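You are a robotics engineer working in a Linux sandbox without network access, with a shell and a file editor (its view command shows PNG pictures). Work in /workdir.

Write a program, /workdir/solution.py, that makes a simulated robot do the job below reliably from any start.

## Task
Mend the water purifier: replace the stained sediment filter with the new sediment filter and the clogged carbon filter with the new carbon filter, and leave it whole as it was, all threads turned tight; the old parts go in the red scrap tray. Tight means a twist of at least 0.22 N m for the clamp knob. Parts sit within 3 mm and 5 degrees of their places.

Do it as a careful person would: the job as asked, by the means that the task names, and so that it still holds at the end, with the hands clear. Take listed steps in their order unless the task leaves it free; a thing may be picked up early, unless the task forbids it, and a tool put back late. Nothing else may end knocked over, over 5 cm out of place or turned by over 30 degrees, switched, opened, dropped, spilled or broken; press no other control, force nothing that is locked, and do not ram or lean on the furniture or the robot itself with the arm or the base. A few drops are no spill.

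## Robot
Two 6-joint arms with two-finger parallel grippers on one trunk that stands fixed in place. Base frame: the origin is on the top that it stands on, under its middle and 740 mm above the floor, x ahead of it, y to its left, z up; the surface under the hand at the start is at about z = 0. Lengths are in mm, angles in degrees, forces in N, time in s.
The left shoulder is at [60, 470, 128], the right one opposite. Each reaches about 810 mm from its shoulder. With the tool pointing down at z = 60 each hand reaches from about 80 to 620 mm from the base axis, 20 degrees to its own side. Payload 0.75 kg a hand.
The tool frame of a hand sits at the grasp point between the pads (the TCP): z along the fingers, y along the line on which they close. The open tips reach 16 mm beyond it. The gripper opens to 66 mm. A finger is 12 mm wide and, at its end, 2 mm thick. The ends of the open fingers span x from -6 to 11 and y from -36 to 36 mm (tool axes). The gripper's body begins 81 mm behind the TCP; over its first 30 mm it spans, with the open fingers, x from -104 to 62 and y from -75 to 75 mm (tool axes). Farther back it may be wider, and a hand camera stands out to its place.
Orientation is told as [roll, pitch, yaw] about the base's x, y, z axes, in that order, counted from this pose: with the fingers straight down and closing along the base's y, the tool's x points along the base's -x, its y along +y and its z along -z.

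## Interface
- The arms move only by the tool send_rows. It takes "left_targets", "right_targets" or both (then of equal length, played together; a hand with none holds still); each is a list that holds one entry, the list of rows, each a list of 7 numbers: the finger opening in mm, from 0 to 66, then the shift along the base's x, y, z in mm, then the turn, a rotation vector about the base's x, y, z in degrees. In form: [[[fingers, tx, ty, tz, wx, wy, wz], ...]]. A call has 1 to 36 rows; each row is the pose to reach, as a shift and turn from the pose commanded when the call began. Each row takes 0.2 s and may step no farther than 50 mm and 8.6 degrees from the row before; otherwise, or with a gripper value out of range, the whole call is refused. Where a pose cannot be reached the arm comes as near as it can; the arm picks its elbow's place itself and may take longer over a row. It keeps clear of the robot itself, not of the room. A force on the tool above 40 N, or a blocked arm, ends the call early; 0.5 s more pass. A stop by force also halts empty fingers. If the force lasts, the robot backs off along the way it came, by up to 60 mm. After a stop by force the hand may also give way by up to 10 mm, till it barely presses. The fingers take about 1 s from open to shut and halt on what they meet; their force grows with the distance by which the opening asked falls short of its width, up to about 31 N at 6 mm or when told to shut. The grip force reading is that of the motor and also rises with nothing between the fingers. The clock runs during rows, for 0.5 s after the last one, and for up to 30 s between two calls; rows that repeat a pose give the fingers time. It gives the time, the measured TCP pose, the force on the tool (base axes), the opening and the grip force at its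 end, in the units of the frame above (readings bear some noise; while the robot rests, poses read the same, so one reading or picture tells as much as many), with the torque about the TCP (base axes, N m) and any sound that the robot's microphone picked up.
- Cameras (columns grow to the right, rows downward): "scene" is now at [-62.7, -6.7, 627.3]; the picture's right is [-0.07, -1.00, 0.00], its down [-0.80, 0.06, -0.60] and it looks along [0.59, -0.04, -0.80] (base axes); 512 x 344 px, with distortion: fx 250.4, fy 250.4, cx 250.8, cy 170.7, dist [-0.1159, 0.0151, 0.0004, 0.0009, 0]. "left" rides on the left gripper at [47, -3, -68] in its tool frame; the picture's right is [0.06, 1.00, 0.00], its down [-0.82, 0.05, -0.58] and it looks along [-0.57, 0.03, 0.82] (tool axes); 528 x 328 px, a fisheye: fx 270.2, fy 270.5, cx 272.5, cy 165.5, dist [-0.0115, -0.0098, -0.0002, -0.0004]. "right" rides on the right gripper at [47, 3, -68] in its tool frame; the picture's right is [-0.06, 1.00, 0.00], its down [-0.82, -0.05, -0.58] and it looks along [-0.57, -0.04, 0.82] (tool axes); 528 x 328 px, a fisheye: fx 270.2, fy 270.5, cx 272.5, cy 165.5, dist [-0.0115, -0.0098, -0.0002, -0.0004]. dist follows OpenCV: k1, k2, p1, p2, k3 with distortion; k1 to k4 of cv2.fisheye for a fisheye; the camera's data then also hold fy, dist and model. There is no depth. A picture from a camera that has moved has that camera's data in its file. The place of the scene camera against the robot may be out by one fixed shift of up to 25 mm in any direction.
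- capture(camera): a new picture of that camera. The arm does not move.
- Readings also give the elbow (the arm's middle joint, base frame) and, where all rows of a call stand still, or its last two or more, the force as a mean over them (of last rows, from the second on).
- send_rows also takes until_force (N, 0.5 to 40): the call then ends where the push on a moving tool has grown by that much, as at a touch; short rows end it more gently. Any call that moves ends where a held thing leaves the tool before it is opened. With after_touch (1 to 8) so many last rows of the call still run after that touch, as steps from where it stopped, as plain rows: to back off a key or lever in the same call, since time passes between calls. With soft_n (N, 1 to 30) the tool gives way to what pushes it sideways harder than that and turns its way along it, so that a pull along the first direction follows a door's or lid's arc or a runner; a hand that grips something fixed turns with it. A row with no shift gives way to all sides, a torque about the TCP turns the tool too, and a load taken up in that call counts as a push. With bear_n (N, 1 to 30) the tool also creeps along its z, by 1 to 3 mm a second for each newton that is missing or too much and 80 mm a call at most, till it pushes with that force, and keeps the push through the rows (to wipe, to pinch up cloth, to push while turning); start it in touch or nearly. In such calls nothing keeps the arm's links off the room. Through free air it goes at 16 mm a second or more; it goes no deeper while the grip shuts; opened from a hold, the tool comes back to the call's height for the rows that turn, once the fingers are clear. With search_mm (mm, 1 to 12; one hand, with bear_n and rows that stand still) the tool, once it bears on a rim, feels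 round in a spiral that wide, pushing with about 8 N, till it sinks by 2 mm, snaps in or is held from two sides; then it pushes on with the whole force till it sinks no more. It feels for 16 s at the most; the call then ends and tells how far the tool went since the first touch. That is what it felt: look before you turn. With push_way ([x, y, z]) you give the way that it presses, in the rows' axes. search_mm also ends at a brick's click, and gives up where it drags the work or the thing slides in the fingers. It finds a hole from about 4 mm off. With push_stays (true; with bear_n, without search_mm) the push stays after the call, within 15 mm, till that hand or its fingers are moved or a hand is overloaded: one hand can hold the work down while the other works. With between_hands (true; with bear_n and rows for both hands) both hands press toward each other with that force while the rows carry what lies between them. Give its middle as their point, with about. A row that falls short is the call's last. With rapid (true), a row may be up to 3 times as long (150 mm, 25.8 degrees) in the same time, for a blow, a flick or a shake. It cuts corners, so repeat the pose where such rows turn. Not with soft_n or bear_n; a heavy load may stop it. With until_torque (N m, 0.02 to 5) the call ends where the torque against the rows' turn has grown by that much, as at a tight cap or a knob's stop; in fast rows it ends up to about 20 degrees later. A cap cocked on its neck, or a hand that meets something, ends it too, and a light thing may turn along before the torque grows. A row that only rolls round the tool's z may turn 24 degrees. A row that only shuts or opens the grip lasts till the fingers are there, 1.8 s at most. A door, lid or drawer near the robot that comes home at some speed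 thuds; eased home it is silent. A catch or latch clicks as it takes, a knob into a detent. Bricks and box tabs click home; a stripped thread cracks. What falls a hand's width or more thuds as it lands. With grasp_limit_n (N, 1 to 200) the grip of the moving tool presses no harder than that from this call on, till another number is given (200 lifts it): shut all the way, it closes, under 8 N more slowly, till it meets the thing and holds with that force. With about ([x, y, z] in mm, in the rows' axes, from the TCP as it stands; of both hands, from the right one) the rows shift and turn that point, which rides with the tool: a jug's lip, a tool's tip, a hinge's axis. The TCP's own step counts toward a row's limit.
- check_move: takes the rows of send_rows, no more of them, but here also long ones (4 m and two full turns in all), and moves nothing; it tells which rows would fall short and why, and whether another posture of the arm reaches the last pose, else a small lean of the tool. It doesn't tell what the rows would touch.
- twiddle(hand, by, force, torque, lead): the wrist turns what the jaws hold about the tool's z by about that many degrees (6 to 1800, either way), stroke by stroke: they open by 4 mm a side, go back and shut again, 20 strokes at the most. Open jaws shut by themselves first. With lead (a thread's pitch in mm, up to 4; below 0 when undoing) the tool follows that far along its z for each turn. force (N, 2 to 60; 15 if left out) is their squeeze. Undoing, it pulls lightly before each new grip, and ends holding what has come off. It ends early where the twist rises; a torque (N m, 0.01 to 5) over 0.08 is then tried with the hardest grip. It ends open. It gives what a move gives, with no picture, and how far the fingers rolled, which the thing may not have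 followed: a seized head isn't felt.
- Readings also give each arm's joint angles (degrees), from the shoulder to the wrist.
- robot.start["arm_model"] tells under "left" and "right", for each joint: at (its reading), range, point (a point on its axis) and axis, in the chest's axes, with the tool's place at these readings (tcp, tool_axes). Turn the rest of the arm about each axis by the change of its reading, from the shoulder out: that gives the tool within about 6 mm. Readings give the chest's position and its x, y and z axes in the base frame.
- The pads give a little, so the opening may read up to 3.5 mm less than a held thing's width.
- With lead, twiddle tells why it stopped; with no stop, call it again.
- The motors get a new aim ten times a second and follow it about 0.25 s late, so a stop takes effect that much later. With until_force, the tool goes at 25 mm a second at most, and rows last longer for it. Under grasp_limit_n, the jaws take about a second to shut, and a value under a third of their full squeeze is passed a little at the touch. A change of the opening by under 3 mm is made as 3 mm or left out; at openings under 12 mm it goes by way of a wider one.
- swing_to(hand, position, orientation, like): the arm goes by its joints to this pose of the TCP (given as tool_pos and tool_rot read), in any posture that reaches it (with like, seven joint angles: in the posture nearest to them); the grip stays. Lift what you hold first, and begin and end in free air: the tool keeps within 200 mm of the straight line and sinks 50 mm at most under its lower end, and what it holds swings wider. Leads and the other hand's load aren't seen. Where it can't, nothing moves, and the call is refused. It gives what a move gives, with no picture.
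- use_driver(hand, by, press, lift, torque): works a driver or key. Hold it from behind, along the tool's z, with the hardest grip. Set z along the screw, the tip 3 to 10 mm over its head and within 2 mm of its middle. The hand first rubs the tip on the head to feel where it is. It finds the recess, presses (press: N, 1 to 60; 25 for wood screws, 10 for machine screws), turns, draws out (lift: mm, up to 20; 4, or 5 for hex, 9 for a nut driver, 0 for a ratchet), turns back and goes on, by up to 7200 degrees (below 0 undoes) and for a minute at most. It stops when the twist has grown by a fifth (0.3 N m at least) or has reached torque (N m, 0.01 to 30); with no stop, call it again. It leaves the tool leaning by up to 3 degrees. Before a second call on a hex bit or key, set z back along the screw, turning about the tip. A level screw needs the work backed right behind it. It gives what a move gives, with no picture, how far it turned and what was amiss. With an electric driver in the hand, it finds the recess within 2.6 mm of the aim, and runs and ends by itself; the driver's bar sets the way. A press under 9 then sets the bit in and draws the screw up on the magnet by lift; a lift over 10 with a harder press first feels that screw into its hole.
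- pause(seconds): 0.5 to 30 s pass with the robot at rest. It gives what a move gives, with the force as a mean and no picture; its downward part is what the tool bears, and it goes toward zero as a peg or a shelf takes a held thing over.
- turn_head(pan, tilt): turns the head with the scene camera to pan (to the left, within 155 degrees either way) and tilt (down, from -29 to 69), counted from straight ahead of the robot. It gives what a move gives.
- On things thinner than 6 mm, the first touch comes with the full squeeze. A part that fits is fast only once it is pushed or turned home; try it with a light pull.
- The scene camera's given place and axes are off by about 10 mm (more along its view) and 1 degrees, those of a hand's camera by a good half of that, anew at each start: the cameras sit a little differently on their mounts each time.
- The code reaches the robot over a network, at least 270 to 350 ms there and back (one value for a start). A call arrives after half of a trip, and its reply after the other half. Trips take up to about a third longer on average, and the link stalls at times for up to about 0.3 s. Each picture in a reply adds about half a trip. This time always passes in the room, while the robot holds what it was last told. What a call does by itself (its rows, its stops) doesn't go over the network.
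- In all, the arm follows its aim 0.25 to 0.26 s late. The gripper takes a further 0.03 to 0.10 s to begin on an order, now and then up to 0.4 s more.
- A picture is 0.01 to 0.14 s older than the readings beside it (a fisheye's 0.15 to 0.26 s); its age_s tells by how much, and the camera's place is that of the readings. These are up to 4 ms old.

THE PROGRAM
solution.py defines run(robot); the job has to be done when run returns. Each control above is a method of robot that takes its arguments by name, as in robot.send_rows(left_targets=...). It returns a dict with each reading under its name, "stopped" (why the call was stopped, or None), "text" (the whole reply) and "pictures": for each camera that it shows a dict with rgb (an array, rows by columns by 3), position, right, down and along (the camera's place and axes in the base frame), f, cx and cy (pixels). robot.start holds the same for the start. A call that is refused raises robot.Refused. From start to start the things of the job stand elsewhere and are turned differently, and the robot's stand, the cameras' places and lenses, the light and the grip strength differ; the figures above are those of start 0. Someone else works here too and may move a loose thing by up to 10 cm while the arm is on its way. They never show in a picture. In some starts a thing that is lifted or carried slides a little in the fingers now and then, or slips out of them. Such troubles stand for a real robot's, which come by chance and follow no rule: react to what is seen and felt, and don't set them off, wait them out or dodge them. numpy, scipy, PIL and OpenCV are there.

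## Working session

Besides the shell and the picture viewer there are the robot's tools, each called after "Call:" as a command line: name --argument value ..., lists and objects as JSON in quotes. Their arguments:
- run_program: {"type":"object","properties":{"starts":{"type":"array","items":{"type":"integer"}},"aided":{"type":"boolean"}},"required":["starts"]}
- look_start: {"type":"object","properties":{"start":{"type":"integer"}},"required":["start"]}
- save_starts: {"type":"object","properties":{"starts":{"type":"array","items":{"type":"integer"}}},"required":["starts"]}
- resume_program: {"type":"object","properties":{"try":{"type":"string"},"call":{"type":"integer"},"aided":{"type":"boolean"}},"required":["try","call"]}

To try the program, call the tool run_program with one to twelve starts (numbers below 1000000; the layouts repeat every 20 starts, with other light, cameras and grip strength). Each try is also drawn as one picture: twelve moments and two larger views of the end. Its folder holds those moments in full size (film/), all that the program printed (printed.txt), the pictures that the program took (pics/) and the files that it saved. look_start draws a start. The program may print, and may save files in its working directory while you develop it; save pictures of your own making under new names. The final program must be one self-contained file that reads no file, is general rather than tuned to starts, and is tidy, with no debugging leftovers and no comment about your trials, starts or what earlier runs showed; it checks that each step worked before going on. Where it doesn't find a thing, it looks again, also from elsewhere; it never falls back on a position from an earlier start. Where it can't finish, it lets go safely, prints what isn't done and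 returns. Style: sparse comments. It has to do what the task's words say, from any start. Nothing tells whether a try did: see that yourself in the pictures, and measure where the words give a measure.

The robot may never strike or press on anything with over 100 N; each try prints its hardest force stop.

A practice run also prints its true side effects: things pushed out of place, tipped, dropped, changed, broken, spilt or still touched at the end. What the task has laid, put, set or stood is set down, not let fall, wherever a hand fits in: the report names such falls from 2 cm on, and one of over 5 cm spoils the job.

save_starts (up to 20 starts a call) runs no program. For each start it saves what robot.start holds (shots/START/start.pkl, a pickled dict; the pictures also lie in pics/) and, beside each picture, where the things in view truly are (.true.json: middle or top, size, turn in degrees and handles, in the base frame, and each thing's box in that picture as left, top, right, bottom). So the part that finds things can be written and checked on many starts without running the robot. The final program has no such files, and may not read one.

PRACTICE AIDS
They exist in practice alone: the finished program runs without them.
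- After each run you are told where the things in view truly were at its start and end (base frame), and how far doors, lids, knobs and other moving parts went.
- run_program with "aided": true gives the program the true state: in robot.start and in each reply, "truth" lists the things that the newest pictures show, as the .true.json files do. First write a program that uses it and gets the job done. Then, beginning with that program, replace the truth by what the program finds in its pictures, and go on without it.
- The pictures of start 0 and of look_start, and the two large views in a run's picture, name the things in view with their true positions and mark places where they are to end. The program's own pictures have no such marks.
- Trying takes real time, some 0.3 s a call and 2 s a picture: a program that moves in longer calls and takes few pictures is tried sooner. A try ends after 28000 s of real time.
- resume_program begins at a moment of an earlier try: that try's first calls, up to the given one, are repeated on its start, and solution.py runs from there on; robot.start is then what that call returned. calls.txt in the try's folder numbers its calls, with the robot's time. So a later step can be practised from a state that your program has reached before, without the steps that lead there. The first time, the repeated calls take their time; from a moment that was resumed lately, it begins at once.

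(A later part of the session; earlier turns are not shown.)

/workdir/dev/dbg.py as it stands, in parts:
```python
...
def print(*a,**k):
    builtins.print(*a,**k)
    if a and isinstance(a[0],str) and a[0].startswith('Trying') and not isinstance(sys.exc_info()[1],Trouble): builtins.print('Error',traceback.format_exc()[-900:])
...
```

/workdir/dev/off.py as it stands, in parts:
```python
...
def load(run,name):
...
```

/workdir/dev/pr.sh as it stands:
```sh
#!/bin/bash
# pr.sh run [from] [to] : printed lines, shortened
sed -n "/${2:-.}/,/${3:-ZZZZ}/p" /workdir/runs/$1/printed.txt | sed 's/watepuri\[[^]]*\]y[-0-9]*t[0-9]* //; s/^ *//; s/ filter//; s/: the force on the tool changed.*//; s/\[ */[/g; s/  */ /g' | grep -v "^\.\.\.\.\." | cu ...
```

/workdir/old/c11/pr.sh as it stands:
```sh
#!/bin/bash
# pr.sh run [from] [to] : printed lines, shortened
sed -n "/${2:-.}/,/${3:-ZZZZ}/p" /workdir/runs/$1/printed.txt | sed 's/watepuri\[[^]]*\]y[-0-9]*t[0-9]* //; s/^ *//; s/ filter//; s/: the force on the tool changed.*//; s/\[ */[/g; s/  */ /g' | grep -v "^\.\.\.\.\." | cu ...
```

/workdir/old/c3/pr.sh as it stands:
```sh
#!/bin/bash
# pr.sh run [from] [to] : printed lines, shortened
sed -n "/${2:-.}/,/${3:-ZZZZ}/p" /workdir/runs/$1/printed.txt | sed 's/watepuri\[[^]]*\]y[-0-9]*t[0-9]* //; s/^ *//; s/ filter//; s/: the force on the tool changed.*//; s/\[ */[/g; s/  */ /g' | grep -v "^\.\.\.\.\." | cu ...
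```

```bash
cd /workdir; cat dev/p4_parts.py; sed -n 1,400p dev/p7_steps.py
```

```text
# ---------------------------------------------------------------- the parts

def circle(radius, z, n=8):
    return Cylinder(radius, z, z).rim(z, n)[0]


def square(half, z):
    return np.array([[x, y, z] for x in (-half, 0, half) for y in (-half, 0, half) if x or y], float)


def ring(radius, z):
    return Cylinder(radius, z, z, edges='top', solid=False)


def filter_model(tint):
    spots = np.vstack([circle(5, 100, 4), circle(12, 100), circle(12, 0), *(circle(22, z, 5) for z in (35, 60))])
    return Model([Cylinder(22, 3, 97, edges='side foot back'), Cylinder(19.5, 0, 100, edges='top'), ring(22, 76), ring(22, 86)],
                 [(tint, spots)], 0, [ring(19.5, 0), ring(22, 14), ring(22, 24)])


def tray_model(tint, height):
    spots = np.vstack([square(30, 4), square(58, 4), Box(70, 0, height - 3).corners()[1::2]])
    return Model([Box(75, 0, height, edges='top', solid=False, chamfer=16)], [(tint, spots)], 90)


SOCKETS = {'sediment': np.array([-38.0, -38, 26]), 'carbon': np.array([38.0, -38, 26]),
           'membrane': np.array([38.0, 38, 26]), 'mineral': np.array([-38.0, 38, 26])}
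COVER = Model([Box(75, 0, 56.5), Cylinder(17, 63, 76.25, edges='top side')],
              [('blue', np.vstack([circle(4, 78, 4), circle(11, 78, 12)])),
               ('white', np.vstack([square(35, 56.5), square(66, 56.5), square(75, 28), square(35, 0), square(70, 0)]))], 90, hollow=True)
COVER_OUTLINE = Model([Box(74.6, 0, 53.5, edges='back side foot'), COVER.shapes[1]], [], 90)
HEAD = Model([Box(70, 7, 13, edges='top foot'), Cylinder(20.5, 13, 33), ring(4.6, 33),
              *(Cylinder(27.75, 0, 7, at[:2], '', False) for at in SOCKETS.values())],
             [('grey', np.vstack([circle(14, 33, 4), *(square(half, z) for half in (45, 64) for z in (7, 13))]))], 90,
             [ring(4.6, 7), *(Cylinder(radius, 0, 7, at[:2], edges, False) for at in SOCKETS.values()
                              for radius, edges in ((27.75, 'front'), (23, 'back')))])
KNOB = Model([Cylinder(18, 4, 21, edges='top side'), ring(4.2, 21), Cylinder(11, 0, 4, edges='')],
             [('dark', np.vstack([circle(7, 21, 5), circle(13, 21, 10), circle(18, 12), circle(14, 4)]))], 0,
             [ring(18, 4), ring(4.2, 0), Cylinder(11, 0, 4, edges='front')])

HEAD_SEAT, KNOB_SEAT, COVER_SEAT = Z * 119, Z * 152, Z * 125
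PITCH, THREAD, SWEEP, TWIST = 1.25, 7.5, 330.0, 0.3
STROKE = PITCH * SWEEP / 360
BASE = Box(74.5, 0, 26, edges='top', chamfer=8)
TAP, TAP_ON_ANY_SIDE = Box((32, 14), 0, 125, (100, 0), '', False), [Box(half, 0, 125, (0, 0), '', False) for half in ((132, 14), (14, 132))]
ROD = Cylinder(4, 26, 164.5, edges='top side')
CLOSED_BODY = Model([BASE, *TAP_ON_ANY_SIDE, ROD, Box(56, 26, 126, edges='')], [('white', square(69, 26))], 90)
STRIPPED_BODY = Model([*CLOSED_BODY.shapes[:-1], *(Cylinder(22, 26, 126, at[:2], 'top') for at in SOCKETS.values())],
                      CLOSED_BODY.spots, 90)
OPEN_BODY = Model([BASE, TAP, ROD, *(Cylinder(27.75, 26, 37.5, at[:2], edges='top') for at in SOCKETS.values())],
                  [('white', square(69, 26))], 360)
FILTER_TOP = Model([ring(19.5, 100)], [], 0)

ROBOT = [Cylinder(55, 0, 45), Cylinder(32, 0, 700), *(Cylinder(72, 0, 700, at[:2]) for at in SHOULDER.values())]
ROBOT_FEET = [ROBOT[0], *(Cylinder(80, 0, 100, at[:2]) for at in SHOULDER.values())]
PAD = np.array([2.5, 0, 13])


def off_robot(points):
    return np.min([np.maximum(shape.gap(points), points[..., 2] - shape.z1).min(-1) for shape in ROBOT], 0)


def holding(point, yaw, tilt):
    """The tool pose with the pads at a point."""
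    return pose(point, pointing(yaw, tilt)) @ pose(-PAD)


YAWS = np.arange(0, 360, 15)
TURNS = np.array([upright(0, 0, 0, yaw) for yaw in YAWS])
HOLDS = np.array([[holding((0, 0, 0), yaw, tilt) for tilt in range(-40, 53, 4)] for yaw in YAWS])


class Grip:
    """Tool poses, in a thing's frame, that put the pads where it is width across. Drawn back by over, the hand is clear.

    The grip suits a thing that leans by about lean.
    """

    def __init__(self, holds, width, over, lean=0):
        self.holds, self.width, self.over, self.lean = holds, width, over, lean
        self.opening = np.clip(width + 20, 40, 66)


def under_grip(point, width, over, tilt):
    """A grip from below that closes toward the thing's axis: on any of four sides or, on the axis, any way round."""
    across = [upright(*point, heading(point) + way) @ FLIP for way in (90, -90)]
    holds = np.array([holding((0, 0, 0), 0, lean) for lean in steps(tilt, 4)])
    turns = TURNS[::6] if any(point[:2]) else TURNS[:12]
    return Grip(np.array([turn @ T @ holds for turn in turns for T in across]), width, over, 180)


SIDE_GRIP = Grip(np.array([[holding(Z * 42, yaw, tilt) for tilt in range(74, 111, 4)] for yaw in range(-30, 31, 10)]), 44, 22, 90)


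class Thing:
    """Something on the table. The pads take it at the height contact; depth frees it from its seat.

    When it is astray it may lean by about one of leans, and the grip fallen may be the only one left.
    """

    def __init__(self, name, own, contact=0, width=0, depth=0, leans=(0, 28, 58, 90), fallen=SIDE_GRIP):
        self.name, self.own, self.contact, self.depth, self.leans = name, own, contact, depth, leans
        self.top, self.fallen = Grip(pose(Z * contact) @ HOLDS, width, own.height - contact), fallen
        self.pose, self.astray = upright(300, 0), False
        self.parts, self.views, self.missed = {}, {}, []

    @property
    def model(self):
        if self.astray:
            return self.own.whole()
        return functools.reduce(lambda model, part: model.joined(part.own, self.parts[part][:3, 3]), self.parts, self.own)

    @property
    def summit(self):
        return self.model.summit(self.pose)




# ---------------------------------------------------------------- the job

class Job(Table):
    def __init__(self, robot):
        super().__init__(robot)
        self.cover = Thing('cover', COVER, 68, 34, 62, (0, 90, 115, 140, 164, 180), under_grip((70.5, 0, 24), 7, 60, 44))
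        self.knob = Thing('clamp knob', KNOB, 9, 34, 30, (0, 90, 180), under_grip((0, 0, 13), 34, 13, 40))
        self.head = Thing('filter head', HEAD, 22, 40, 66, (0, 166, 180), under_grip((38, 38, 4), 55, 10, 24))
        filters = lambda **kinds: {kind: Thing(f'{state} {kind} filter', filter_model(tint), 78, 44, 32) for kind, (state, tint) in kinds.items()}
        self.old = filters(sediment=('stained', 'brown'), carbon=('clogged', 'soot'))
        self.new = filters(sediment=('new', 'white'), carbon=('new', 'blue'))
        self.kept = filters(membrane=('sound', 'green'), mineral=('sound', 'pink'))
        self.scrap = Thing('scrap tray', tray_model('red', 30))
        self.spares = Thing('spares tray', tray_model('purple', 13))
        self.seats = {self.head: pose(HEAD_SEAT), self.knob: pose(KNOB_SEAT), self.cover: pose(COVER_SEAT)}
        self.purifier.parts = dict(self.seats)
        self.seats.update({group[kind]: pose(SOCKETS[kind]) for group in (self.old, self.new, self.kept) for kind in group})
        self.standing += [self.scrap, self.spares, *self.new.values()]
        self.as_found = {}
        self.surveyed = self.oriented = self.tight = False

    def survey(self):
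        """Find everything. What a hand's camera shows of the purifier corrects the scene camera's place."""
        purifier = self.purifier
        self.clear()
        for hand in self.hands.values():
            hand.calibrate()
        self.find(purifier, 480)
        self.near, self.far = sorted(self.hands.values(), key=lambda hand: norm(purifier.pose[:3, 3] - SHOULDER[hand.name]))
        self.sight(self.near, purifier)
        self.clear()
        seen = self.spot(self.scene(), copy.copy(purifier), 70, 40)
        if seen is None or norm((purifier.pose - seen)[:3, 3] + self.scene_shift) > 55:
            raise Trouble('the cameras disagree about the purifier')
        self.scene_shift += (purifier.pose - seen)[:3, 3]
        for thing in (self.scrap, self.spares):
            self.find(thing, 480)
        for thing in self.new.values():
            thing.pose = shifted(self.spares.pose, Z * 4)
            self.find(thing)
        self.head.pose = self.free_places(self.head, [self.near])[0][0]
        self.reserved, self.surveyed = [self.head], True

    def take_off(self, hand, part):
        self.as_found.setdefault(part, self.before)
        self.put_aside(hand, part)

    def remove_cover(self):
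        self.take_off(self.far, self.cover)

    def at_knob(self, hand, spin):
        """The tool pose round the knob, finger tips just over the head, with the wrist rolled by spin."""
        point = apply(self.purifier.pose, (KNOB_SEAT + self.purifier.parts[self.knob][:3, 3]) / 2 + Z * self.knob.contact)
        yaw = bearing(hand.name, point)
        return pose(point, pointing(yaw, hand.tilt_for(point + Z * 10, yaw))) @ pose(-Z * PAD[2], rot(Z * spin))

    def knob_height(self, hand):
        """Measure the knob's lift off its seat, against the head."""
        picture, seat = hand.picture(), self.purifier.parts[self.knob]
        if not any(hand.look(self.purifier, *search, picture) for search in ((6, 4, 2), (18, 8, 12))):
            raise Trouble('the clamp knob cannot be made out')
        camera = hand.mount @ inv(hand.pose)
        guesses = [camera @ self.purifier.pose @ seat @ pose(Z * dz) for dz in (0, -2.5, 2.5)]
        T = max((refine(picture, KNOB.edges, G, G, [1, 1, 5, 0.1, 0.1, 0.01]) for G in guesses), key=lambda fit: fit[1])[0]
        return (inv(camera @ self.purifier.pose) @ T)[2, 3] - KNOB_SEAT[2]

    def take_knob(self, hand, spin):
        """Roll the open hand to spin and shut it on the knob. Gives the knob's lift off its seat."""
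        hand.roll(hand.pose, spin - hand.spin)
        for _ in range(6):
            height = self.knob_height(hand)
            if (np.abs(difference(self.at_knob(hand, spin), hand.pose)[:3]) > [1.8, 1.8, 4.8]).any():
                hand.settle(self.at_knob(hand, spin), 1.1, 3, step=6)
                continue
            hand.fingers(0)
            if abs(hand.width - self.knob.top.width) < 3:
                hand.grasp = inv(hand.pose) @ self.pose_of(self.knob)
                return height
            hand.fingers(52)
            hand.go(shifted(hand.pose, Z * 4))
        raise Trouble('the fingers do not close on the clamp knob')

    def reach_knob(self, hand):
        self.sight(hand, self.purifier)
        point = apply(self.pose_of(self.knob), Z * self.knob.contact)
        yaw = bearing(hand.name, point)
        hold = inv(self.pose_of(self.knob)) @ holding(point, yaw, hand.tilt_for(point + Z * 45, yaw))
        self.close_in(hand, self.knob, self.knob.top, hold)

    def unscrew(self):
        hand, parts = self.near, self.purifier.parts
        self.reach_knob(hand)
        for _ in range(14):
            height = (self.take_knob(hand, SWEEP / 2) + parts[self.knob][2, 3] - KNOB_SEAT[2]) / 2
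            off = height > THREAD - 1 and self.comes_off(hand)
            if not off:
                hand.roll(hand.pose, -SWEEP, STROKE)
                parts[self.knob] = pose(KNOB_SEAT + Z * min(height + STROKE, THREAD))
                off = height + STROKE > THREAD - 0.5 and self.comes_off(hand)
            if off:
                hand.roll(hand.pose, -hand.spin)
                return self.park(hand)
            hand.fingers(52)
        raise Trouble('the clamp knob does not come off')

    def comes_off(self, hand):
        """Pull lightly at the knob, and lift it off if it follows."""
        start, seat, hand.held = hand.pose, self.purifier.parts.pop(self.knob), self.knob
        hand.send([start] * 11, bear_n=2, push_way=[0, 0, 1])
        picture = hand.picture()
        hand.inspect(picture)
        hand.look(self.purifier, 8, 14, 4, picture)
        gap = (hand.pose @ hand.grasp)[2, 3] - KNOB_SEAT[2]
        if gap > THREAD + 4:
            self.lift(hand, max(34 - gap, 1))
            return True
        hand.go(start, 3)
        hand.held, self.purifier.parts[self.knob] = None, seat
        return False

    def remove_head(self):
        self.reserved = []
        self.take_off(self.near, self.head)

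    def orient(self):
        """Tell by the filters' colours which way round the open purifier stands."""
        hand, purifier = self.near, self.purifier
        purifier.own, purifier.parts = OPEN_BODY, {part: self.seats[part] for part in (*self.old.values(), *self.kept.values())}
        hand.recall(purifier)
        hand.travel(hand.viewpoint(apply(purifier.pose, Z * 126), 200), self.headroom(hand))
        picture, camera = hand.picture(), hand.mount @ inv(hand.pose)
        turns = [pose(R=rot(Z * yaw)) for yaw in (0, 90, 180, 270)]
        fits = [locate(picture, purifier.model, camera, purifier.pose @ turn, 20, 8, 5, 4) for turn in turns]
        turn = turns[np.argmax([fit.share + fit.tint for fit in fits])]
        purifier.pose, purifier.views = purifier.pose @ turn, {}
        for part in (self.head, self.cover):
            self.seats[part] = inv(turn) @ self.seats[part]
        if not hand.look(purifier, 20, 8, 5, picture):
            raise Trouble('the open purifier cannot be made out')
        self.oriented = True
        self.audit(hand, picture)

    def audit(self, hand, picture):
        """Check that the filters stand straight in their sockets."""
        def share(part):
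            T = hand.mount @ inv(hand.pose) @ self.pose_of(part)
            return refine(picture, FILTER_TOP.edges, T, T, [1.5, 1.5, 1, 0.01, 0.01, 0.01], (3, 2))[1]
        worst = min(self.purifier.parts, key=share)
        if share(worst) < 0.3:
            worst.pose, worst.astray = self.pose_of(worst), True
            raise Trouble(f'the {worst.name} has been knocked aside')

    def scrap_place(self, hand):
        """A corner of the scrap tray: the farthest one, or the one opposite what is already in it."""
        corners = [self.scrap.pose @ pose((x, y, 4)) for x in (-28, 28) for y in (-28, 28)]
        shunned = [self.pose_of(part)[:3, 3] for part in self.scrap.parts] or [SHOULDER[hand.name]]
        return max(corners, key=lambda corner: min(norm(corner[:3, 3] - at) for at in shunned))

    def discard(self, old):
        hand = self.best_hand(old, self.scrap.pose @ pose(Z * 4))
        self.fetch(hand, old, self.scrap_place(hand))
        hand.recall(self.scrap)
        for _ in range(3):
            place = self.scrap.pose @ pose(Z * 59)
            place = shifted(place, -(rot(Z * bearing(hand.name, place[:3, 3])) @ X) * 65)
            self.carry(hand, place @ self.facing(hand, place) @ inv(hand.grasp))
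            if hand.look(self.scrap, 55, 0, 8):
                place = self.scrap_place(hand)
                self.set_down(hand, place @ self.facing(hand, place))
                self.standing.remove(old)
                self.scrap.parts[old] = inv(self.scrap.pose) @ old.pose
                return
            self.find(self.scrap)
        raise Trouble('the scrap tray cannot be made out')

    def toward(self, hand, seat):
        """A function that gives the tool pose which holds the load some way off its seat."""
        hand.recall(self.purifier)
        turn = self.facing(hand, self.purifier.pose @ seat)
        return lambda by: self.purifier.pose @ shifted(seat, by) @ turn @ inv(hand.grasp)

    def line_up(self, hand, at, height):
        """Hold the load at a height over its seat, measuring both."""
        for _ in range(4):
            hand.settle(at(Z * height), 0.8, 2, step=12)
            picture = hand.picture()
            hand.inspect(picture)
            if not hand.look(self.purifier, 8, 5, 3, picture):
                raise Trouble('the purifier cannot be made out')
            if norm((at(Z * height) - hand.pose)[:2, 3]) < 1.2:
                break

    def insert(self, new):
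        purifier, seat = self.purifier, self.seats[new]
        hand = self.best_hand(new, purifier.pose @ seat)
        self.fetch(hand, new, purifier.pose @ seat)
        at = self.toward(hand, seat)
        self.carry(hand, at(seat[:3, 3] * [0.8, 0.8, 0] + Z * 34))
        if not hand.look(purifier, 25, 10, 6):
            raise Trouble('the purifier is not where it was seen')
        for _ in range(3):
            self.line_up(hand, at, 24)
            if self.sink(hand, purifier.pose @ seat, 12):
                purifier.parts[new] = seat
                hand.release()
                hand.look(purifier)
                return
        raise Trouble(f'the {new.name} does not go into its socket')

    def behold(self):
        """Measure the purifier by the scene camera. Gives the camera's direction and the pose that it shows."""
        self.clear()
        self.face(heading(self.purifier.pose[:2, 3] + [60, 0]), 55)
        seen = self.spot(self.scene(), copy.copy(self.purifier), 40, 15)
        if seen is None:
            raise Trouble('the purifier is not where it was seen')
        return self.gaze, seen

    def guide(self, hand, view, error=12):
        """Place the purifier under the head or the cover, which hides it from the hand's camera."""
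        part, (gaze, seen) = hand.held, view
        self.face(*gaze)
        picture = self.scene()
        camera = inv(picture.pose) @ seen
        tool = camera @ inv(self.purifier.pose) @ hand.pose
        hide_hull(picture, apply(tool, jaws(hand.width)))
        edges, rise = (COVER_OUTLINE.edges, 0.8) if part is self.cover else (part.own.edges, 0.1)
        guess, spread = tool @ hand.grasp, [error, error, rise, 0.01, 0.01, 4]
        fits = [refine(picture, edges, T, guess, spread, (4, 3, 2, 2)) for _, T in slide(picture, edges, guess, error + 2, 4)]
        T, share, _ = max(fits, key=lambda fit: fit[1] - norm((fit[0] - guess)[:3, 3]) / 150)
        if share < 0.45:
            raise Trouble(f'the {part.name} cannot be made out over the purifier')
        hand.adopt(self.purifier, hand.grasp @ inv(T) @ camera)

    def work_in(self, hand, at, rim):
        """Lower the load past the rim of its seat, circling and twisting a little so that it finds the way in."""
        heights = np.interp(range(36), [0, 11], [(hand.pose - at(Z * 0))[2, 3], rim - 10])
        sizes = np.sin(np.interp(range(36), [6, 35], [0, np.pi]))
        path = [at(Z * height + rot(Z * 40 * i) @ X * 4.5 * size) @ hand.grasp @ pose(R=rot(Z * 3 * size * np.sin(1.1 * i))) @ inv(hand.grasp)
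                for i, (height, size) in enumerate(zip(heights, sizes))]
        hand.send(hand.shaken(path, np.interp(range(36), [29, 34], [0.7, 0])))

    def fit(self, hand, part, heights, rim):
        """Bring the head or the cover down onto the purifier, guided by the scene camera."""
        purifier, seat = self.purifier, self.seats[part]
        view = self.behold()
        self.fetch(hand, part, shifted(purifier.pose @ seat, Z * 52))
        hand.inspect()
        at = self.toward(hand, seat)
        self.carry(hand, at(Z * 68))
        for _ in range(4):
            hand.inspect()
            self.guide(hand, view)
            for height in heights:
                for _ in range(3):
                    hand.settle(at(Z * height), 0.8, 2, step=8)
                    self.guide(hand, view, 6)
                    off = difference(at(Z * height) @ hand.grasp, hand.pose @ hand.grasp)
                    if norm(off[:2]) < 1.8 and norm(off[3:]) < 1.5:
                        break
            self.work_in(hand, at, rim)
            if self.sink(hand, purifier.pose @ seat, rim) if part is self.head else self.bear(hand, purifier.pose @ seat, 5) < 2.8:
                part.pose, part.astray = purifier.pose @ seat, True
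                hand.release()
                change, likeness = drift(self.as_found[part], self.overview(), part.own, view[1] @ seat)
                if likeness < 0.65 or change[2] > 2.7 or norm(change[3:5]) > 2.2:
                    raise Trouble(f'the {part.name} sits askew')
                purifier.parts[part], part.astray = seat, False
                return
            hand.go(at(Z * 60), 7)
        raise Trouble(f'the {part.name} does not go on')

    def fit_head(self):
        for part in (*self.kept.values(), *self.new.values()):
            if part not in self.purifier.parts:
                self.insert(part)
        self.fit(self.near, self.head, [52], 40)
        self.purifier.own, self.purifier.parts = CLOSED_BODY, {self.head: self.purifier.parts[self.head]}

    def fit_cover(self):
        goal = shifted(self.purifier.pose @ self.seats[self.cover], Z * 52)
        cost = lambda hand: min(self.choose(hand, self.cover, goal)[0], self.hold_costs(hand, self.cover, goal).min() + RELAY)
        self.fit(min(self.hands.values(), key=cost), self.cover, [52, 20], 7)

    def fit_knob(self):
        hand, purifier, seat = self.near, self.purifier, pose(KNOB_SEAT + Z * THREAD)
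        self.fetch(hand, self.knob, purifier.pose @ seat)
        hand.inspect()
        at = self.toward(hand, seat)
        self.carry(hand, at(Z * 30))
        if not hand.look(purifier, 25, 10, 6):
            raise Trouble('the purifier is not where it was seen')
        self.line_up(hand, at, 15)
        if not self.sink(hand, purifier.pose @ seat, 6.5):
            raise Trouble('the clamp knob does not go onto its rod')
        hand.held, purifier.parts[self.knob] = None, seat
        hand.fingers(52)

    def tighten(self):
        """Screw the knob down, then turn it on in small steps until its twist is well past tight."""
        hand, parts = self.near, self.purifier.parts
        if norm((hand.pose - self.at_knob(hand, 0))[:3, 3]) > 15:
            self.reach_knob(hand)
        twist = lambda: -hand.read('torque') @ hand.pose[:3, 2]
        running = [0.1]
        for _ in range(14):
            height = (self.take_knob(hand, -SWEEP / 2) + parts[self.knob][2, 3] - KNOB_SEAT[2]) / 2
            stopped = hand.roll(hand.pose, SWEEP, rate=20 if height > 2 else 12, bear_n=2, push_way=[0, 0, -1], until_torque=0.15)['stopped']
            height -= PITCH * (SWEEP / 2 + hand.spin) / 360
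            parts[self.knob] = pose(KNOB_SEAT + Z * max(height, 0))
            if not stopped:
                running.append(twist())
            while stopped and height < 2 and hand.spin < SWEEP / 2:
                if twist() > np.median(running) + TWIST:
                    self.tight = True
                    break
                hand.roll(hand.pose, 7)
            hand.fingers(52)
            if self.tight:
                self.lift(hand, 40)
                hand.roll(hand.pose, -hand.spin)
                hand.grip = None
                return
        raise Trouble('the clamp knob does not get tight')

    def steps(self):
        """The steps in their order: what each is to achieve, how it is done, and whether that is so now."""
        fitted = lambda part: part in self.purifier.parts
        aside = lambda part: part in self.standing
        yield 'find the parts', self.survey, lambda: self.surveyed
        yield 'take the cover off', self.remove_cover, lambda: aside(self.cover)
        yield 'unscrew the clamp knob', self.unscrew, lambda: aside(self.knob)
        yield 'take the filter head off', self.remove_head, lambda: aside(self.head)
        yield 'find the old filters', self.orient, lambda: self.oriented
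        for old, new in zip(self.old.values(), self.new.values()):
            yield f'scrap the {old.name}', functools.partial(self.discard, old), lambda old=old: old in self.scrap.parts
            yield f'fit the {new.name}', functools.partial(self.insert, new), functools.partial(fitted, new)
        yield 'put the filter head back', self.fit_head, lambda: fitted(self.head)
        yield 'put the clamp knob back', self.fit_knob, lambda: fitted(self.knob)
        yield 'tighten the clamp knob', self.tighten, lambda: self.tight
        yield 'put the cover back', self.fit_cover, lambda: fitted(self.cover)

    def recover(self):
        """After a mishap: free the hands, stand up what has fallen, and measure the purifier anew."""
        self.free_hands()
        for thing in filter(lambda thing: thing.astray, self.seats):
            self.search(thing)
            if thing is self.knob and lean_of(thing.pose) < 25 and norm((thing.pose - self.purifier.pose)[:3, 3] - KNOB_SEAT) < 22:
                self.purifier.parts[thing], thing.astray = pose(KNOB_SEAT + Z * THREAD), False  # back on its thread
            else:
                self.rescue(thing)
        if self.head in self.standing and not self.oriented:
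            self.purifier.own, self.purifier.parts = STRIPPED_BODY, {}
        if self.surveyed:
            self.sight(self.near, self.purifier)
        if self.oriented and self.head not in self.purifier.parts:
            self.audit(self.near, self.near.picture())

    def attempt(self, what, step, done):
        """Try a step a few times, mending what went wrong in between. Tells whether it worked."""
        for number in range(8):
            try:
                if number:
                    self.recover()
                if not done():
                    if self.surveyed and not any(hand.grip for hand in self.hands.values()):
                        self.before = self.overview()
                    step()
                return True
            except Exception as trouble:
                print(f'Trying to {what}: {trouble}.')
        return False

    def leave(self):
        for _ in range(3):
            try:
                return self.free_hands()
            except Exception as trouble:
                print(f'Trying to free the hands: {trouble}.')

    def work(self):
        steps = list(self.steps())
        while steps and self.attempt(*steps[0]):
            steps.pop(0)
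        self.leave()
        print('Not done: ' + '; '.join(what for what, *_ in steps) + '.' if steps else 'The purifier is mended.')


def run(robot):
    Job(robot).work()
```

```bash
cd /workdir; ls runs | tail -20; ls runs/097*/; W=200 dev/pr.sh 097_start304 | grep -v '^$' | head -60; cat dev/dbg.py
```

```text
087_start115
088_start115
089_start115
090_start115
091_start115
092_start115
093_start115
094_start115
095_start300
095_start301
095_start302
095_start303
095_start304
095_start305
095_start306
095_start307
095_start308
095_start309
096_start304
097_start304
calls.txt
ck_trouble_424.pkl
film
film.png
fits.pkl
hunt_426.png
hunt_426_1.pkl
hunt_426_2.pkl
hunt_428.png
hunt_428_3.pkl
log.pkl
pics
printed.txt
solution.py
== trouble done at call 424, t=1274
hunt #426 9s at [70. -130. 106.] 0.52/0.00/0.0 [30. -120. 81.] l114 | 0.70/0.00/0.2 [35. -131. 29.] l7 | 0.40/0.00/0.0 [30. -121. 57.] l147 puricove[34, -121, 39]y-71t0
hunt #426 17s at [70. -130. 106.] 1.43/0.00/0.2 [35. -131. 29.] l7 | 1.43/0.00/0.4 [35. -131. 27.] l8 | 0.98/0.00/0.0 [31. -128. 42.] l5 puricove[34, -121, 39]y-71t0
hunt #428 6s at [35. -131. 69.] 2.19/0.77/0.0 [35. -114. 36.] l0 | 2.19/0.76/0.0 [35. -114. 36.] l0 | 2.18/0.76/0.0 [35. -114. 36.] l0 puricove[34, -121, 39]y-71t0
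SEARCH #428 41s cover [34.5 -113.8 38.5] lean 0 puricove[34, -121, 39]y-71t0
choose left cover cost 10 spin 20 lean 8 0.9s
choose left cover cost 1546 spin 104 lean 180 0.1s
choose right cover cost 12 spin -77 lean 0 0.9s
choose right cover cost 1230 spin -105 lean 136 0.1s
look #431 l cover ok q0.90 c0.93 1.3s [26.1 -130.9 40.1] l1 d [14.9 -13.3 1.6 -0.6 -1.2 3. ] puricove[34, -121, 39]y-71t0
choose left cover cost 11 spin 24 lean 13 0.9s
look #433 l cover ok q0.90 c0.89 1.0s [23.7 -129.6 40. ] l1 d [-2. -1.8 -0.1 0. 0.1 -0.8] puricove[34, -121, 39]y-71t0
look #436 l cover ok q0.76 c0.95 0.5s [23.9 -130.7 39.3] l1 d [0.8 -0.1 -0.7 0.1 0.4 -0.1] puricove[34, -121, 39]y-71t0
close_in #436 t1341 left [23.7 -128. 80.6] z [3.6 -12. -55.9] q6 24.1 F [0.2 2.3 -0.8] Tz -0.02 w 54.1
seize #437 t1344 left [23.1 -128.3 81.1] z [3.4 -12.1 -55.9] q6 24.1 F [0.9 5.8 -1.3] Tz -0.04 w 32.7
lift #438 t1346 left [23.5 -127.1 102.1] z [3.5 -11.6 -56. ] q6 23.8 F [2. 14.5 -4.5] Tz 0.10 w 32.7
EXC the left hand cannot reach so far
time_s: 1348.3
left_tool_pos: [31.4, -63.3, 135.9]
left_tool_rot: [0.1, -17.6, -75.0]
left_contact_force: [-2.0, -12.6, 16.9]
left_torque: [-0.14, 0.27, 0.23]
left_gripper_width: 32.7
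left_grasp_force: 32.8
left_joint angles: [95.4, 25.1, 0.0, 74.2, -6.8, 64.4, 22.4]
left_elbow: [42.9, 290.1, 375.1]
left hand out of reach, approached as far as the arm can: row 5 (row 5: the arm would meet the robot's body; short by 18.0 mm and 1.0 degrees)
right_tool_pos: [247.4, -408.7, 299.3]
right_tool_rot: [-3.0, 0.6, 20.7]
right_contact_force: [-0.4, 0.4, -1.0]
right_torque: [-0.01, 0.01, -0.06]
right_gripper_width: 66.0
right_grasp_force: 0.0
right_joint angles: [21.1, -28.4, 0.0, 103.2, -3.1, 105.9, -0.4]
right_elbow: [-24.1, -503.0, 419.8]
left joints allow a turn about the tool's z of: [0.0, -10.0]
chest position: [-0.0, 0.1, 128.0]
chest axes: [[1.0, 0.0, 0.0], [0.0, 1.0, 0.0], [0.0, 0.0, 1.0]]
head pan, tilt: [0.0, 61.9]
# ---- practice scaffolding
import pickle,base64,sys,io,time
np.set_printoptions(precision=1,suppress=True,linewidth=200)
FITS=[]
class Spy:
    def __init__(s,r,n0=0):
        s.r=r; s.start=r.start; s.Refused=r.Refused; s.log=[]; s.n0=n0; s.truth={t['name']:t for t in r.start.get('truth',[])}; s.last=dict(r.start)
    def __getattr__(s,n):
        if n.startswith('__'): raise AttributeError(n)
        f=getattr(s.r,n)
        def g(**k):
            drop=n=='send_rows' and dropping(k)
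            o=f(**k); s.last.update(o)
            if drop:
                s.log.append((n,k,o)); k={drop:[[[0.]*7]*3]}; o=f(**k); s.last.update(o)
            if n=='capture': s.truth={t['name']:t for t in o.get('truth',[])}
            s.log.append((n,k,o))
            if o.get('stopped'): print('      STOP',s.n,o['stopped'][:110])
            for w in ('thud','click','crack'):
                if w in o.get('text',''): print('      SOUND',s.n,[l for l in o['text'].split('\n') if w in l])
            return o
        return g
    @property
    def n(s): return s.n0+len(s.log)
    def tr(s,*names):
        return ' '.join(f"{n.split()[0][:4]}{n.split()[1][:4]}{[int(v) for v in t['centre']]}y{t.get('yaw') or 0:.0f}t{t.get('tilt')}" for n,t in s.truth.items() if any(k in n for k in names) and 'centre' in t)
PLAN={}; SPY=None; DROPS={}; JOB=[]
def dropping(k):
    key=next(x for x in k if 'targets' in x); h=JOB[0].hands[key.split('_')[0]]
    if not h.held or not DROPS.get(h.held.name) or len(k)>1: return
    rows=np.array(k[key][0]); run=np.cumsum(norm(np.diff(rows[:,1:4],axis=0,prepend=0),axis=1)); D=DROPS[h.held.name]
    if run[-1]<D[0]: D[0]-=run[-1]; return
    i=int(np.argmax(run>=D.pop(0))); rows=np.vstack([rows,[rows[-1]]*3])[:min(i+3,36)]; rows[i:,0]=66; k[key]=[rows.tolist()]; print('   DROP',h.held.name); return key
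def show(h,tag=''):
    T=h.pose
    print('   ',tag,'#%d t%.0f'%(SPY.n,h.readings['time_s']),h.name,T[:3,3],'z',T[:3,2]*57.3,'q6',h.read('joint angles')[6],'F',h.read('contact_force'),'Tz %.2f'%h.read('torque')[2],'w',h.width)
_locate=locate
LAST=[0,0]
def locate(picture,model,camera,guess,*a):
    t=time.time(); o=_locate(picture,model,camera,guess,*a); LAST[:]=o[1],o[2],time.time()-t
    FITS.append((SPY.n,picture.rgb.astype('u1'),np.packbits(picture.clear),{k:getattr(picture,k) for k in('focal','centre','dist','fisheye','pose','size')},[(type(x).__name__,vars(x)) for x in model.shapes],model.spots,model.period,camera,guess,a,tuple(o)))
    return o
_look=Hand.look
def look(h,thing,*a,**k):
    G=thing.pose; ok=_look(h,thing,*a,**k); W=thing.pose
    key={'purifier':['cover','head','knob'] if len(thing.parts)>2 else ['head','knob','water']}.get(thing.name,[thing.name])
    print(f"      look #{SPY.n} {h.name[0]} {thing.name} {'ok' if ok else 'FAIL'} q{LAST[0]:.2f} c{LAST[1]:.2f} {LAST[2]:.1f}s",*((apply(W,thing.own.middle),'l%.0f'%lean_of(W),'d',difference(G,W)) if thing.astray else (W[:2,3],'y%.1f'%yaw_of(W),'d',W[:2,3]-G[:2,3],'skew',rotvec(h.skew)[:2],'rise %.1f'%h.rise)),SPY.tr(*key))
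    return ok
Hand.look=look
_inspect=Hand.inspect
def inspect(h,*a,**k):
    ok=_inspect(h,*a,**k); W=h.pose@h.grasp
    print(f"      inspect #{SPY.n} {h.held.name} {'ok' if ok else 'FAIL'}",h.grasp[:3,3],'axis',h.grasp[:2,2]*57.3,'at',W[:3,3],'y%.1f'%yaw_of(W),SPY.tr(h.held.name))
    return ok
Hand.inspect=inspect
_spot=Table.spot
def spot(j,p,thing,*a,**k):
    o=_spot(j,p,thing,*a,**k); print(f"      spot #{SPY.n} {thing.name} {'FAIL' if o is None else 'ok'} q{LAST[0]:.2f} c{LAST[1]:.2f} {LAST[2]:.1f}s",thing.pose[:3,3],'y%.0f'%yaw_of(thing.pose),SPY.tr(thing.name)); return o
Table.spot=spot
_send=Hand.send
def send(h,*a,**k):
    th=h.held
    try: return _send(h,*a,**k)
    except Trouble:
        print('SLIP',SPY.n,th.name,'at',th.pose[:3,3],'t=%.0f'%SPY.last['time_s'],(SPY.log[-1][2]['stopped'] or '')[:60],'w',h.width); raise
Hand.send=send
_search=Table.search
def search(j,th):
    t=time.time()
    try: _search(j,th)
    finally: print('   SEARCH #%d %.0fs'%(SPY.n,time.time()-t),th.name,apply(th.pose,th.own.middle),'lean %.0f'%lean_of(th.pose),SPY.tr(th.name))
Table.search=search
_add=Search.add
def add(s,p,cam,place,r,lift):
    t=time.time(); _add(s,p,cam,place,r,lift); th=s.thing
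    pickle.dump((p.data,p.pose,np.packbits(p.clear),cam,place,r,lift,s.lost,th.name),open('hunt_%d_%d.pkl'%(SPY.n,len(s.views)),'wb'))
    cv2.imwrite('hunt_%d.png'%SPY.n,np.where(p.clear[...,None],p.rgb,p.rgb*.4)[...,::-1].astype('u1'))
    print('      hunt #%d %.0fs'%(SPY.n,time.time()-t),'at',place.round(),' | '.join('%.2f/%.2f/%.1f %s l%.0f'%(c,b,d,apply(T,th.own.middle).round(),lean_of(T)) for T,c,b,d in s.leads[:3]),SPY.tr(th.name))
Search.add=add
def _traced(name):
    f=getattr(Job,name)
    def g(j,h,*a,**k):
        o=f(j,h,*a,**k); show(h,name+(' %.1f'%o if isinstance(o,float) else '')); return o
    setattr(Job,name,g)
for _n in ('close_in','seize','bear','lift','carry'): _traced(_n)
_guide=Job.guide
def guide(j,h,v,*a):
    G=inv(j.purifier.pose)@h.pose@h.grasp; _guide(j,h,v,*a); T=inv(j.purifier.pose)@h.pose@h.grasp; q=0; s=j.seats[h.held]; t={n.split()[-1]:v for n,v in SPY.truth.items()}; tr=''
    if 'purifier' in t and h.held.name.split()[-1] in t:
        P=t['purifier']; L=t[h.held.name.split()[-1]]; c=np.array(P['centre'])-rot(Z*P['yaw'])@[28,0,0]
        tr=((rot(-Z*P['yaw'])@(np.array(L['centre'])-c))[:2],L['centre'][2]-s[2,3]-(39 if h.held is j.cover else 16.5),'y%.0f t%d'%(wrap(L['yaw']-P['yaw']),L['tilt']))
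    print('      guide #%d q%.2f'%(SPY.n,q),'guess',(G-s)[:3,3],'seen',(T-s)[:3,3],'y%.1f'%wrap(yaw_of(T)-yaw_of(s)),'lean',T[:2,2]*57.3,'true',*tr)
Job.guide=guide
_drift=drift
def drift(a,b,m,T):
    d,c=_drift(a,b,m,T); print('      CHECK #%d'%SPY.n,'head' if m is HEAD else 'cover','%.2f'%c,d,SPY.tr('head' if m is HEAD else 'cover'))
    pickle.dump((a.data,a.pose,b.data,b.pose,m is HEAD,T),open('check_%d.pkl'%SPY.n,'wb')); return d,c
import traceback,builtins
def print(*a,**k):
    builtins.print(*a,**k)
    if a and isinstance(a[0],str) and a[0].startswith('Trying') and not isinstance(sys.exc_info()[1],Trouble): builtins.print('Error',traceback.format_exc()[-900:])
_choose=Table.choose
def choose(j,h,thing,goal):
    t=time.time(); c,g,H=_choose(j,h,thing,goal); T=j.pose_of(thing)@H
    print('      choose',h.name,thing.name,'cost %.0f spin %.0f lean %.0f %.1fs'%(c,spin_of(h.name,T),180-lean_of(T),time.time()-t)); return c,g,H
Table.choose=choose
_pinit=Picture.__init__
def pinit(p,d): _pinit(p,d); p.data=d
Picture.__init__=pinit
def unpic(d,T,c):
    p=Picture(d); p.pose=T; p.clear=np.unpackbits(c)[:p.clear.size].reshape(p.clear.shape)>0; return p
class _P(pickle.Pickler):
    def persistent_id(s,o):
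        if isinstance(o,Spy): return 'robot'
        if o is SPY.readings: return 'readings'
        if isinstance(o,type) and o.__name__ in ('Job','Hand','Thing','Grip','Model','Box','Cylinder','Picture'): return 'class '+o.__name__
        if isinstance(o,Picture): return ('pic',o.data,o.pose,np.packbits(o.clear))
        if isinstance(o,Model):
            for k,v in globals().items():
                if v is o: return 'class '+k
class _U(pickle.Unpickler):
    def persistent_load(s,i): return unpic(*i[1:]) if isinstance(i,tuple) else SPY if i=='robot' else SPY.readings if i=='readings' else globals()[i[6:]]
def checkpoint(job,name):
    with open(f'ck_{name}_{SPY.n}.pkl','wb') as f: _P(f).dump(job)
    print(f'== {name} done at call {SPY.n}, t={SPY.last["time_s"]:.0f}')
def begin(robot):
    global SPY
    if 'STATES' in globals(): globals()['CALL0'],globals()['STATE']=STATES[min(STATES,key=lambda t:abs(t-robot.start['time_s']))]
    SPY=Spy(robot,globals().get('CALL0',0))
    if 'STATE' in globals():
        SPY.readings=dict(robot.start); JOB.append(_U(io.BytesIO(base64.b64decode(STATE))).load()); return JOB[0]
    job=Job(SPY); JOB.append(job); SPY.readings=job.hands['left'].readings; return job
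def finish():
    pickle.dump([(n,k,{a:b for a,b in o.items() if a!='pictures' or KEEP or k.get('camera')=='scene'}) for n,k,o in SPY.log],open('log.pkl','wb')); pickle.dump(FITS,open('fits.pkl','wb'))
KEEP=False
_recover=Job.recover
def recover(j):
    checkpoint(j,'trouble'); _recover(j); checkpoint(j,'recovered')
Job.recover=recover
def full(job,first=0,last=99):
    try:
        for i,s in enumerate(job.steps()):
            if i<first or i>last: continue
            DROPS.clear()
            if i in PLAN: DROPS[PLAN[i][0]]=[PLAN[i][1]]; print('PLAN',i,PLAN[i])
            if not job.attempt(*s): print('GAVE UP',s[0]); break
            checkpoint(job,'s%d'%i)
        else: print('ALL DONE')
        job.leave()
    finally: finish(); print('.'*2500)
def renew(job):
    class R:
        start={}
    H=Hand; globals()['Hand']=lambda *a:None; new=Job(R); globals()['Hand']=H
    for a,b in zip([job.cover,job.head,job.knob,*job.old.values(),*job.new.values()],[new.cover,new.head,new.knob,*new.old.values(),*new.new.values()]):
        for h in job.hands.values():
            if h.grip is a.top: h.grip=b.top
            elif h.grip and h.grip is vars(a).get('under',vars(a).get('fallen')): h.grip=b.fallen
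        for k in 'own contact depth leans top fallen'.split(): setattr(a,k,getattr(b,k))
    for th in (job.purifier,job.scrap,job.spares): th.own.squat=False
    for th in (job.purifier,job.scrap,job.spares,*job.seats): th.missed=getattr(th,'missed',[])
```

```bash
cd /workdir; cat runs/095_start304/printed.txt | head -30; sed -n 405,470p runs/095_start304/calls.txt | cut -c1-220
```

```text
Trying to scrap the stained sediment filter: the stained sediment filter slipped out of the fingers.
Trying to put the cover back: the cover slipped out of the fingers.
Trying to put the cover back: the left hand cannot reach so far.
Trying to put the cover back: the left hand cannot reach so far.
Trying to put the cover back: the left hand cannot reach so far.
Trying to put the cover back: the left hand cannot reach so far.
Trying to put the cover back: the left hand cannot reach so far.
Trying to put the cover back: the left hand cannot reach so far.
Trying to put the cover back: the left hand cannot reach so far.
Trying to free the hands: the left hand cannot reach so far.
Trying to free the hands: the cover slipped out of the fingers.
Not done: put the cover back.
405 1217.5 s capture
406 1221.7 s turn_head
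407 1222.1 s capture
408 1230.0 s send_rows
409 1231.5 s send_rows
410 1232.0 s capture
411 1237.8 s send_rows
412 1238.2 s capture
413 1243.4 s send_rows
414 1247.0 s send_rows
415 1247.4 s capture
416 1253.2 s send_rows
417 1253.5 s capture
418 1255.9 s send_rows
419 1258.0 s send_rows
420 1262.1 s send_rows
421 1264.3 s send_rows
422 1266.6 s send_rows
423 1269.0 s send_rows
424 1273.6 s send_rows
425 1275.2 s turn_head
426 1275.5 s capture
427 1306.5 s send_rows
428 1306.8 s capture
429 1319.5 s send_rows
430 1324.6 s send_rows
431 1325.0 s capture
432 1330.2 s send_rows
433 1330.6 s capture
434 1336.2 s send_rows
435 1339.9 s send_rows
436 1340.2 s capture
437 1342.6 s send_rows
438 1344.7 s send_rows
439 1347.6 s send_rows
440 1349.7 s send_rows
441 1351.6 s send_rows
442 1353.7 s send_rows
443 1355.6 s send_rows
444 1357.7 s send_rows
445 1359.8 s send_rows
446 1361.9 s send_rows
447 1363.8 s send_rows
448 1365.8 s send_rows
449 1368.1 s send_rows
450 1370.2 s send_rows
451 1372.5 s send_rows
452 1374.6 s send_rows
453 1376.8 s send_rows
454 1378.8 s send_rows
455 1382.6 s send_rows
456 1384.9 s send_rows
457 1387.2 s send_rows
458 1389.1 s send_rows
459 1393.5 s send_rows
```

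```bash
cd /workdir; ls runs/097_start304/film; python3 - <<'E'
import pickle,numpy as np
L=pickle.load(open('runs/097_start304/log.pkl','rb'))
np.set_printoptions(precision=1,suppress=True,linewidth=200)
n,k,o=L[-1]
print(np.array(k['left_targets'][0]))
print(L[-2][2]['left_tool_pos'],L[-2][2]['left_tool_rot'],L[-2][2]['left_joint angles'],L[-2][2]['left_elbow'])
E
```

```text
00_0s.png
01_44s.png
02_88s.png
03_133s.png
04_199s.png
05_284s.png
06_488s.png
07_672s.png
08_885s.png
09_1041s.png
10_1222s.png
11_1349s.png
[[  0.   -0.1  15.6  -1.8   0.1  -0.   -0.8]
 [  0.   -0.3  32.7  -1.9   0.1  -0.   -1.7]
 [  0.   -0.5  51.7  -2.    0.2  -0.1  -2.7]
 [  0.   -0.7  73.   -2.    0.3  -0.1  -3.8]
 [  0.   -0.9  97.   -2.1   0.3  -0.1  -5. ]
 [  0.   -1.1 123.5  -2.1   0.4  -0.1  -6.4]
 [  0.   -1.4 151.8  -2.1   0.5  -0.2  -7.9]
 [  0.   -1.7 181.1  -2.1   0.5  -0.2  -9.4]
 [  0.   -1.9 210.4  -2.2   0.6  -0.2 -10.9]
 [  0.   -2.2 238.7  -2.2   0.6  -0.3 -12.4]
 [  0.   -2.5 265.1  -2.3   0.6  -0.3 -13.7]
 [  0.   -2.7 289.1  -2.3   0.7  -0.4 -15. ]
 [  0.   -2.9 310.4  -2.4   0.7  -0.4 -16.1]
 [  0.   -3.  329.2  -2.4   0.6  -0.4 -17.1]
 [  0.   -3.2 346.2  -2.5   0.6  -0.4 -18. ]
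 [  0.   -3.3 358.3   7.5   0.6  -0.5 -18.6]
 [  0.   -3.3 358.3   7.5   0.6  -0.5 -18.6]]
[32.6, -125.8, 101.8] [2.4, -12.7, -72.0] [95.0, 46.7, 0.0, 42.2, -7.3, 80.4, 23.8] [37.0, 212.0, 290.9]
```

View /workdir/runs/097_start304/film.png

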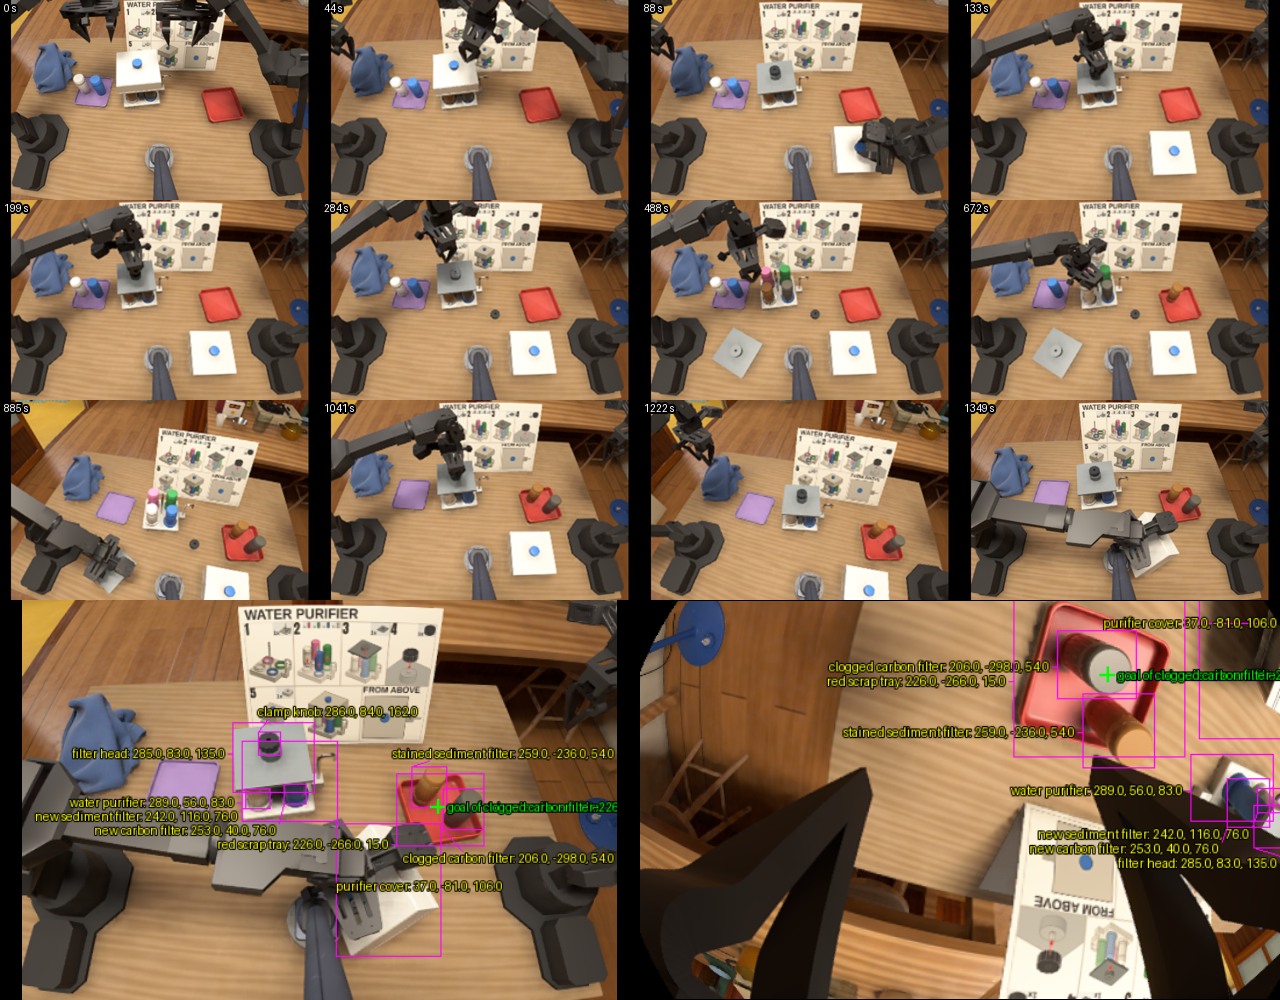

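```bash
cd /workdir; grep -n "def corners" -A8 dev/p3_fit.py | head -50; grep -n "def gap" -A4 dev/p3_fit.py; cat dev/sub.py; cat dev/g6.py; cat dev/g10.py; cat dev/sum.sh
```

```text
23:    def corners(self):
24-        return np.vstack([self.rim(self.z0)[0], self.rim(self.z1)[0]])
25-
26-    def gap(self, points):
27-        return norm((points - self.at)[..., :2], axis=-1) - self.radius
28-
29-    def outline(self, eye):
30-        n = int(max(12, 2.2 * self.radius))
31-        parts = []
--
62:    def corners(self):
63-        return np.array([a + (b - a) * s + Z * z for a, b in zip(self.plan, np.roll(self.plan, 1, 0))
64-                         for s in np.arange(0, 1, 0.1) for z in (self.z0, self.z1)])
65-
66-    def gap(self, points):
67-        return norm(np.maximum(np.abs((points - self.at)[..., :2]) - self.half, 0), axis=-1)
68-
69-    def outline(self, eye):
70-        parts = []
26:    def gap(self, points):
27-        return norm((points - self.at)[..., :2], axis=-1) - self.radius
28-
29-    def outline(self, eye):
30-        n = int(max(12, 2.2 * self.radius))
--
66:    def gap(self, points):
67-        return norm(np.maximum(np.abs((points - self.at)[..., :2]) - self.half, 0), axis=-1)
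68-
69-    def outline(self, eye):
70-        parts = []
def sub(f,a,b,n=1):
    f='/workdir/dev/'+f; s=open(f).read(); assert s.count(a)>=1,(f,a); open(f,'w').write(s.replace(a,b,n))
def cut(f,a,b,new):
    """replace from the start of a up to (not including) b"""
    f='/workdir/dev/'+f; s=open(f).read(); i=s.index(a); j=s.index(b,i+1) if b else len(s); open(f,'w').write(s[:i]+new+s[j:])
ONLY=[]; LAST_STEP=99; FIRST=0
def run(robot):
    job=begin(robot); rng=np.random.default_rng(int(robot.start['pictures']['scene']['rgb'].sum()))
    names={1:'cover',2:'clamp knob',3:'filter head',5:'stained sediment filter',6:'new sediment filter',7:'clogged carbon filter',8:'new carbon filter',9:'filter head',10:'clamp knob',12:'cover'}
    for i,n in names.items():
        if i in globals().get('ONLY',names): PLAN[i]=(n,round(rng.uniform(30,160)))
    full(job,globals().get('FIRST',0),globals().get('LAST_STEP',99))
def run(robot):
    job=begin(robot); rng=np.random.default_rng(int(robot.start['pictures']['scene']['rgb'].sum()))
    S=list(job.steps())
    try:
        for i in (0,1,12,1,12):
            DROPS.clear()
            if i: DROPS['cover']=[rng.uniform(30,170)]; print('PLAN',i,DROPS)
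            if not job.attempt(*S[i]): print('GAVE UP',i); break
            checkpoint(job,'s%d'%i)
        else: print('ALL DONE')
        job.leave()
    finally: finish(); print('.'*2500)
#!/bin/bash
for r in /workdir/runs/$1_*; do echo "--- $(basename $r)"; grep -aE "^(SLIP|Trying|GAVE|ALL DONE|   SEARCH|Traceback|[A-Za-z]*Error|== recovered|Not done|The purifier)|STOP.*limit|STOP.*block" $r/printed.txt | sed 's/ filter//g; s/\[ */[/g; s/  */ /g; s/ done at call//; s/slipped out of the fingers/slipped/' | grep -v "slipped\.$" | cut -c1-150; done
```

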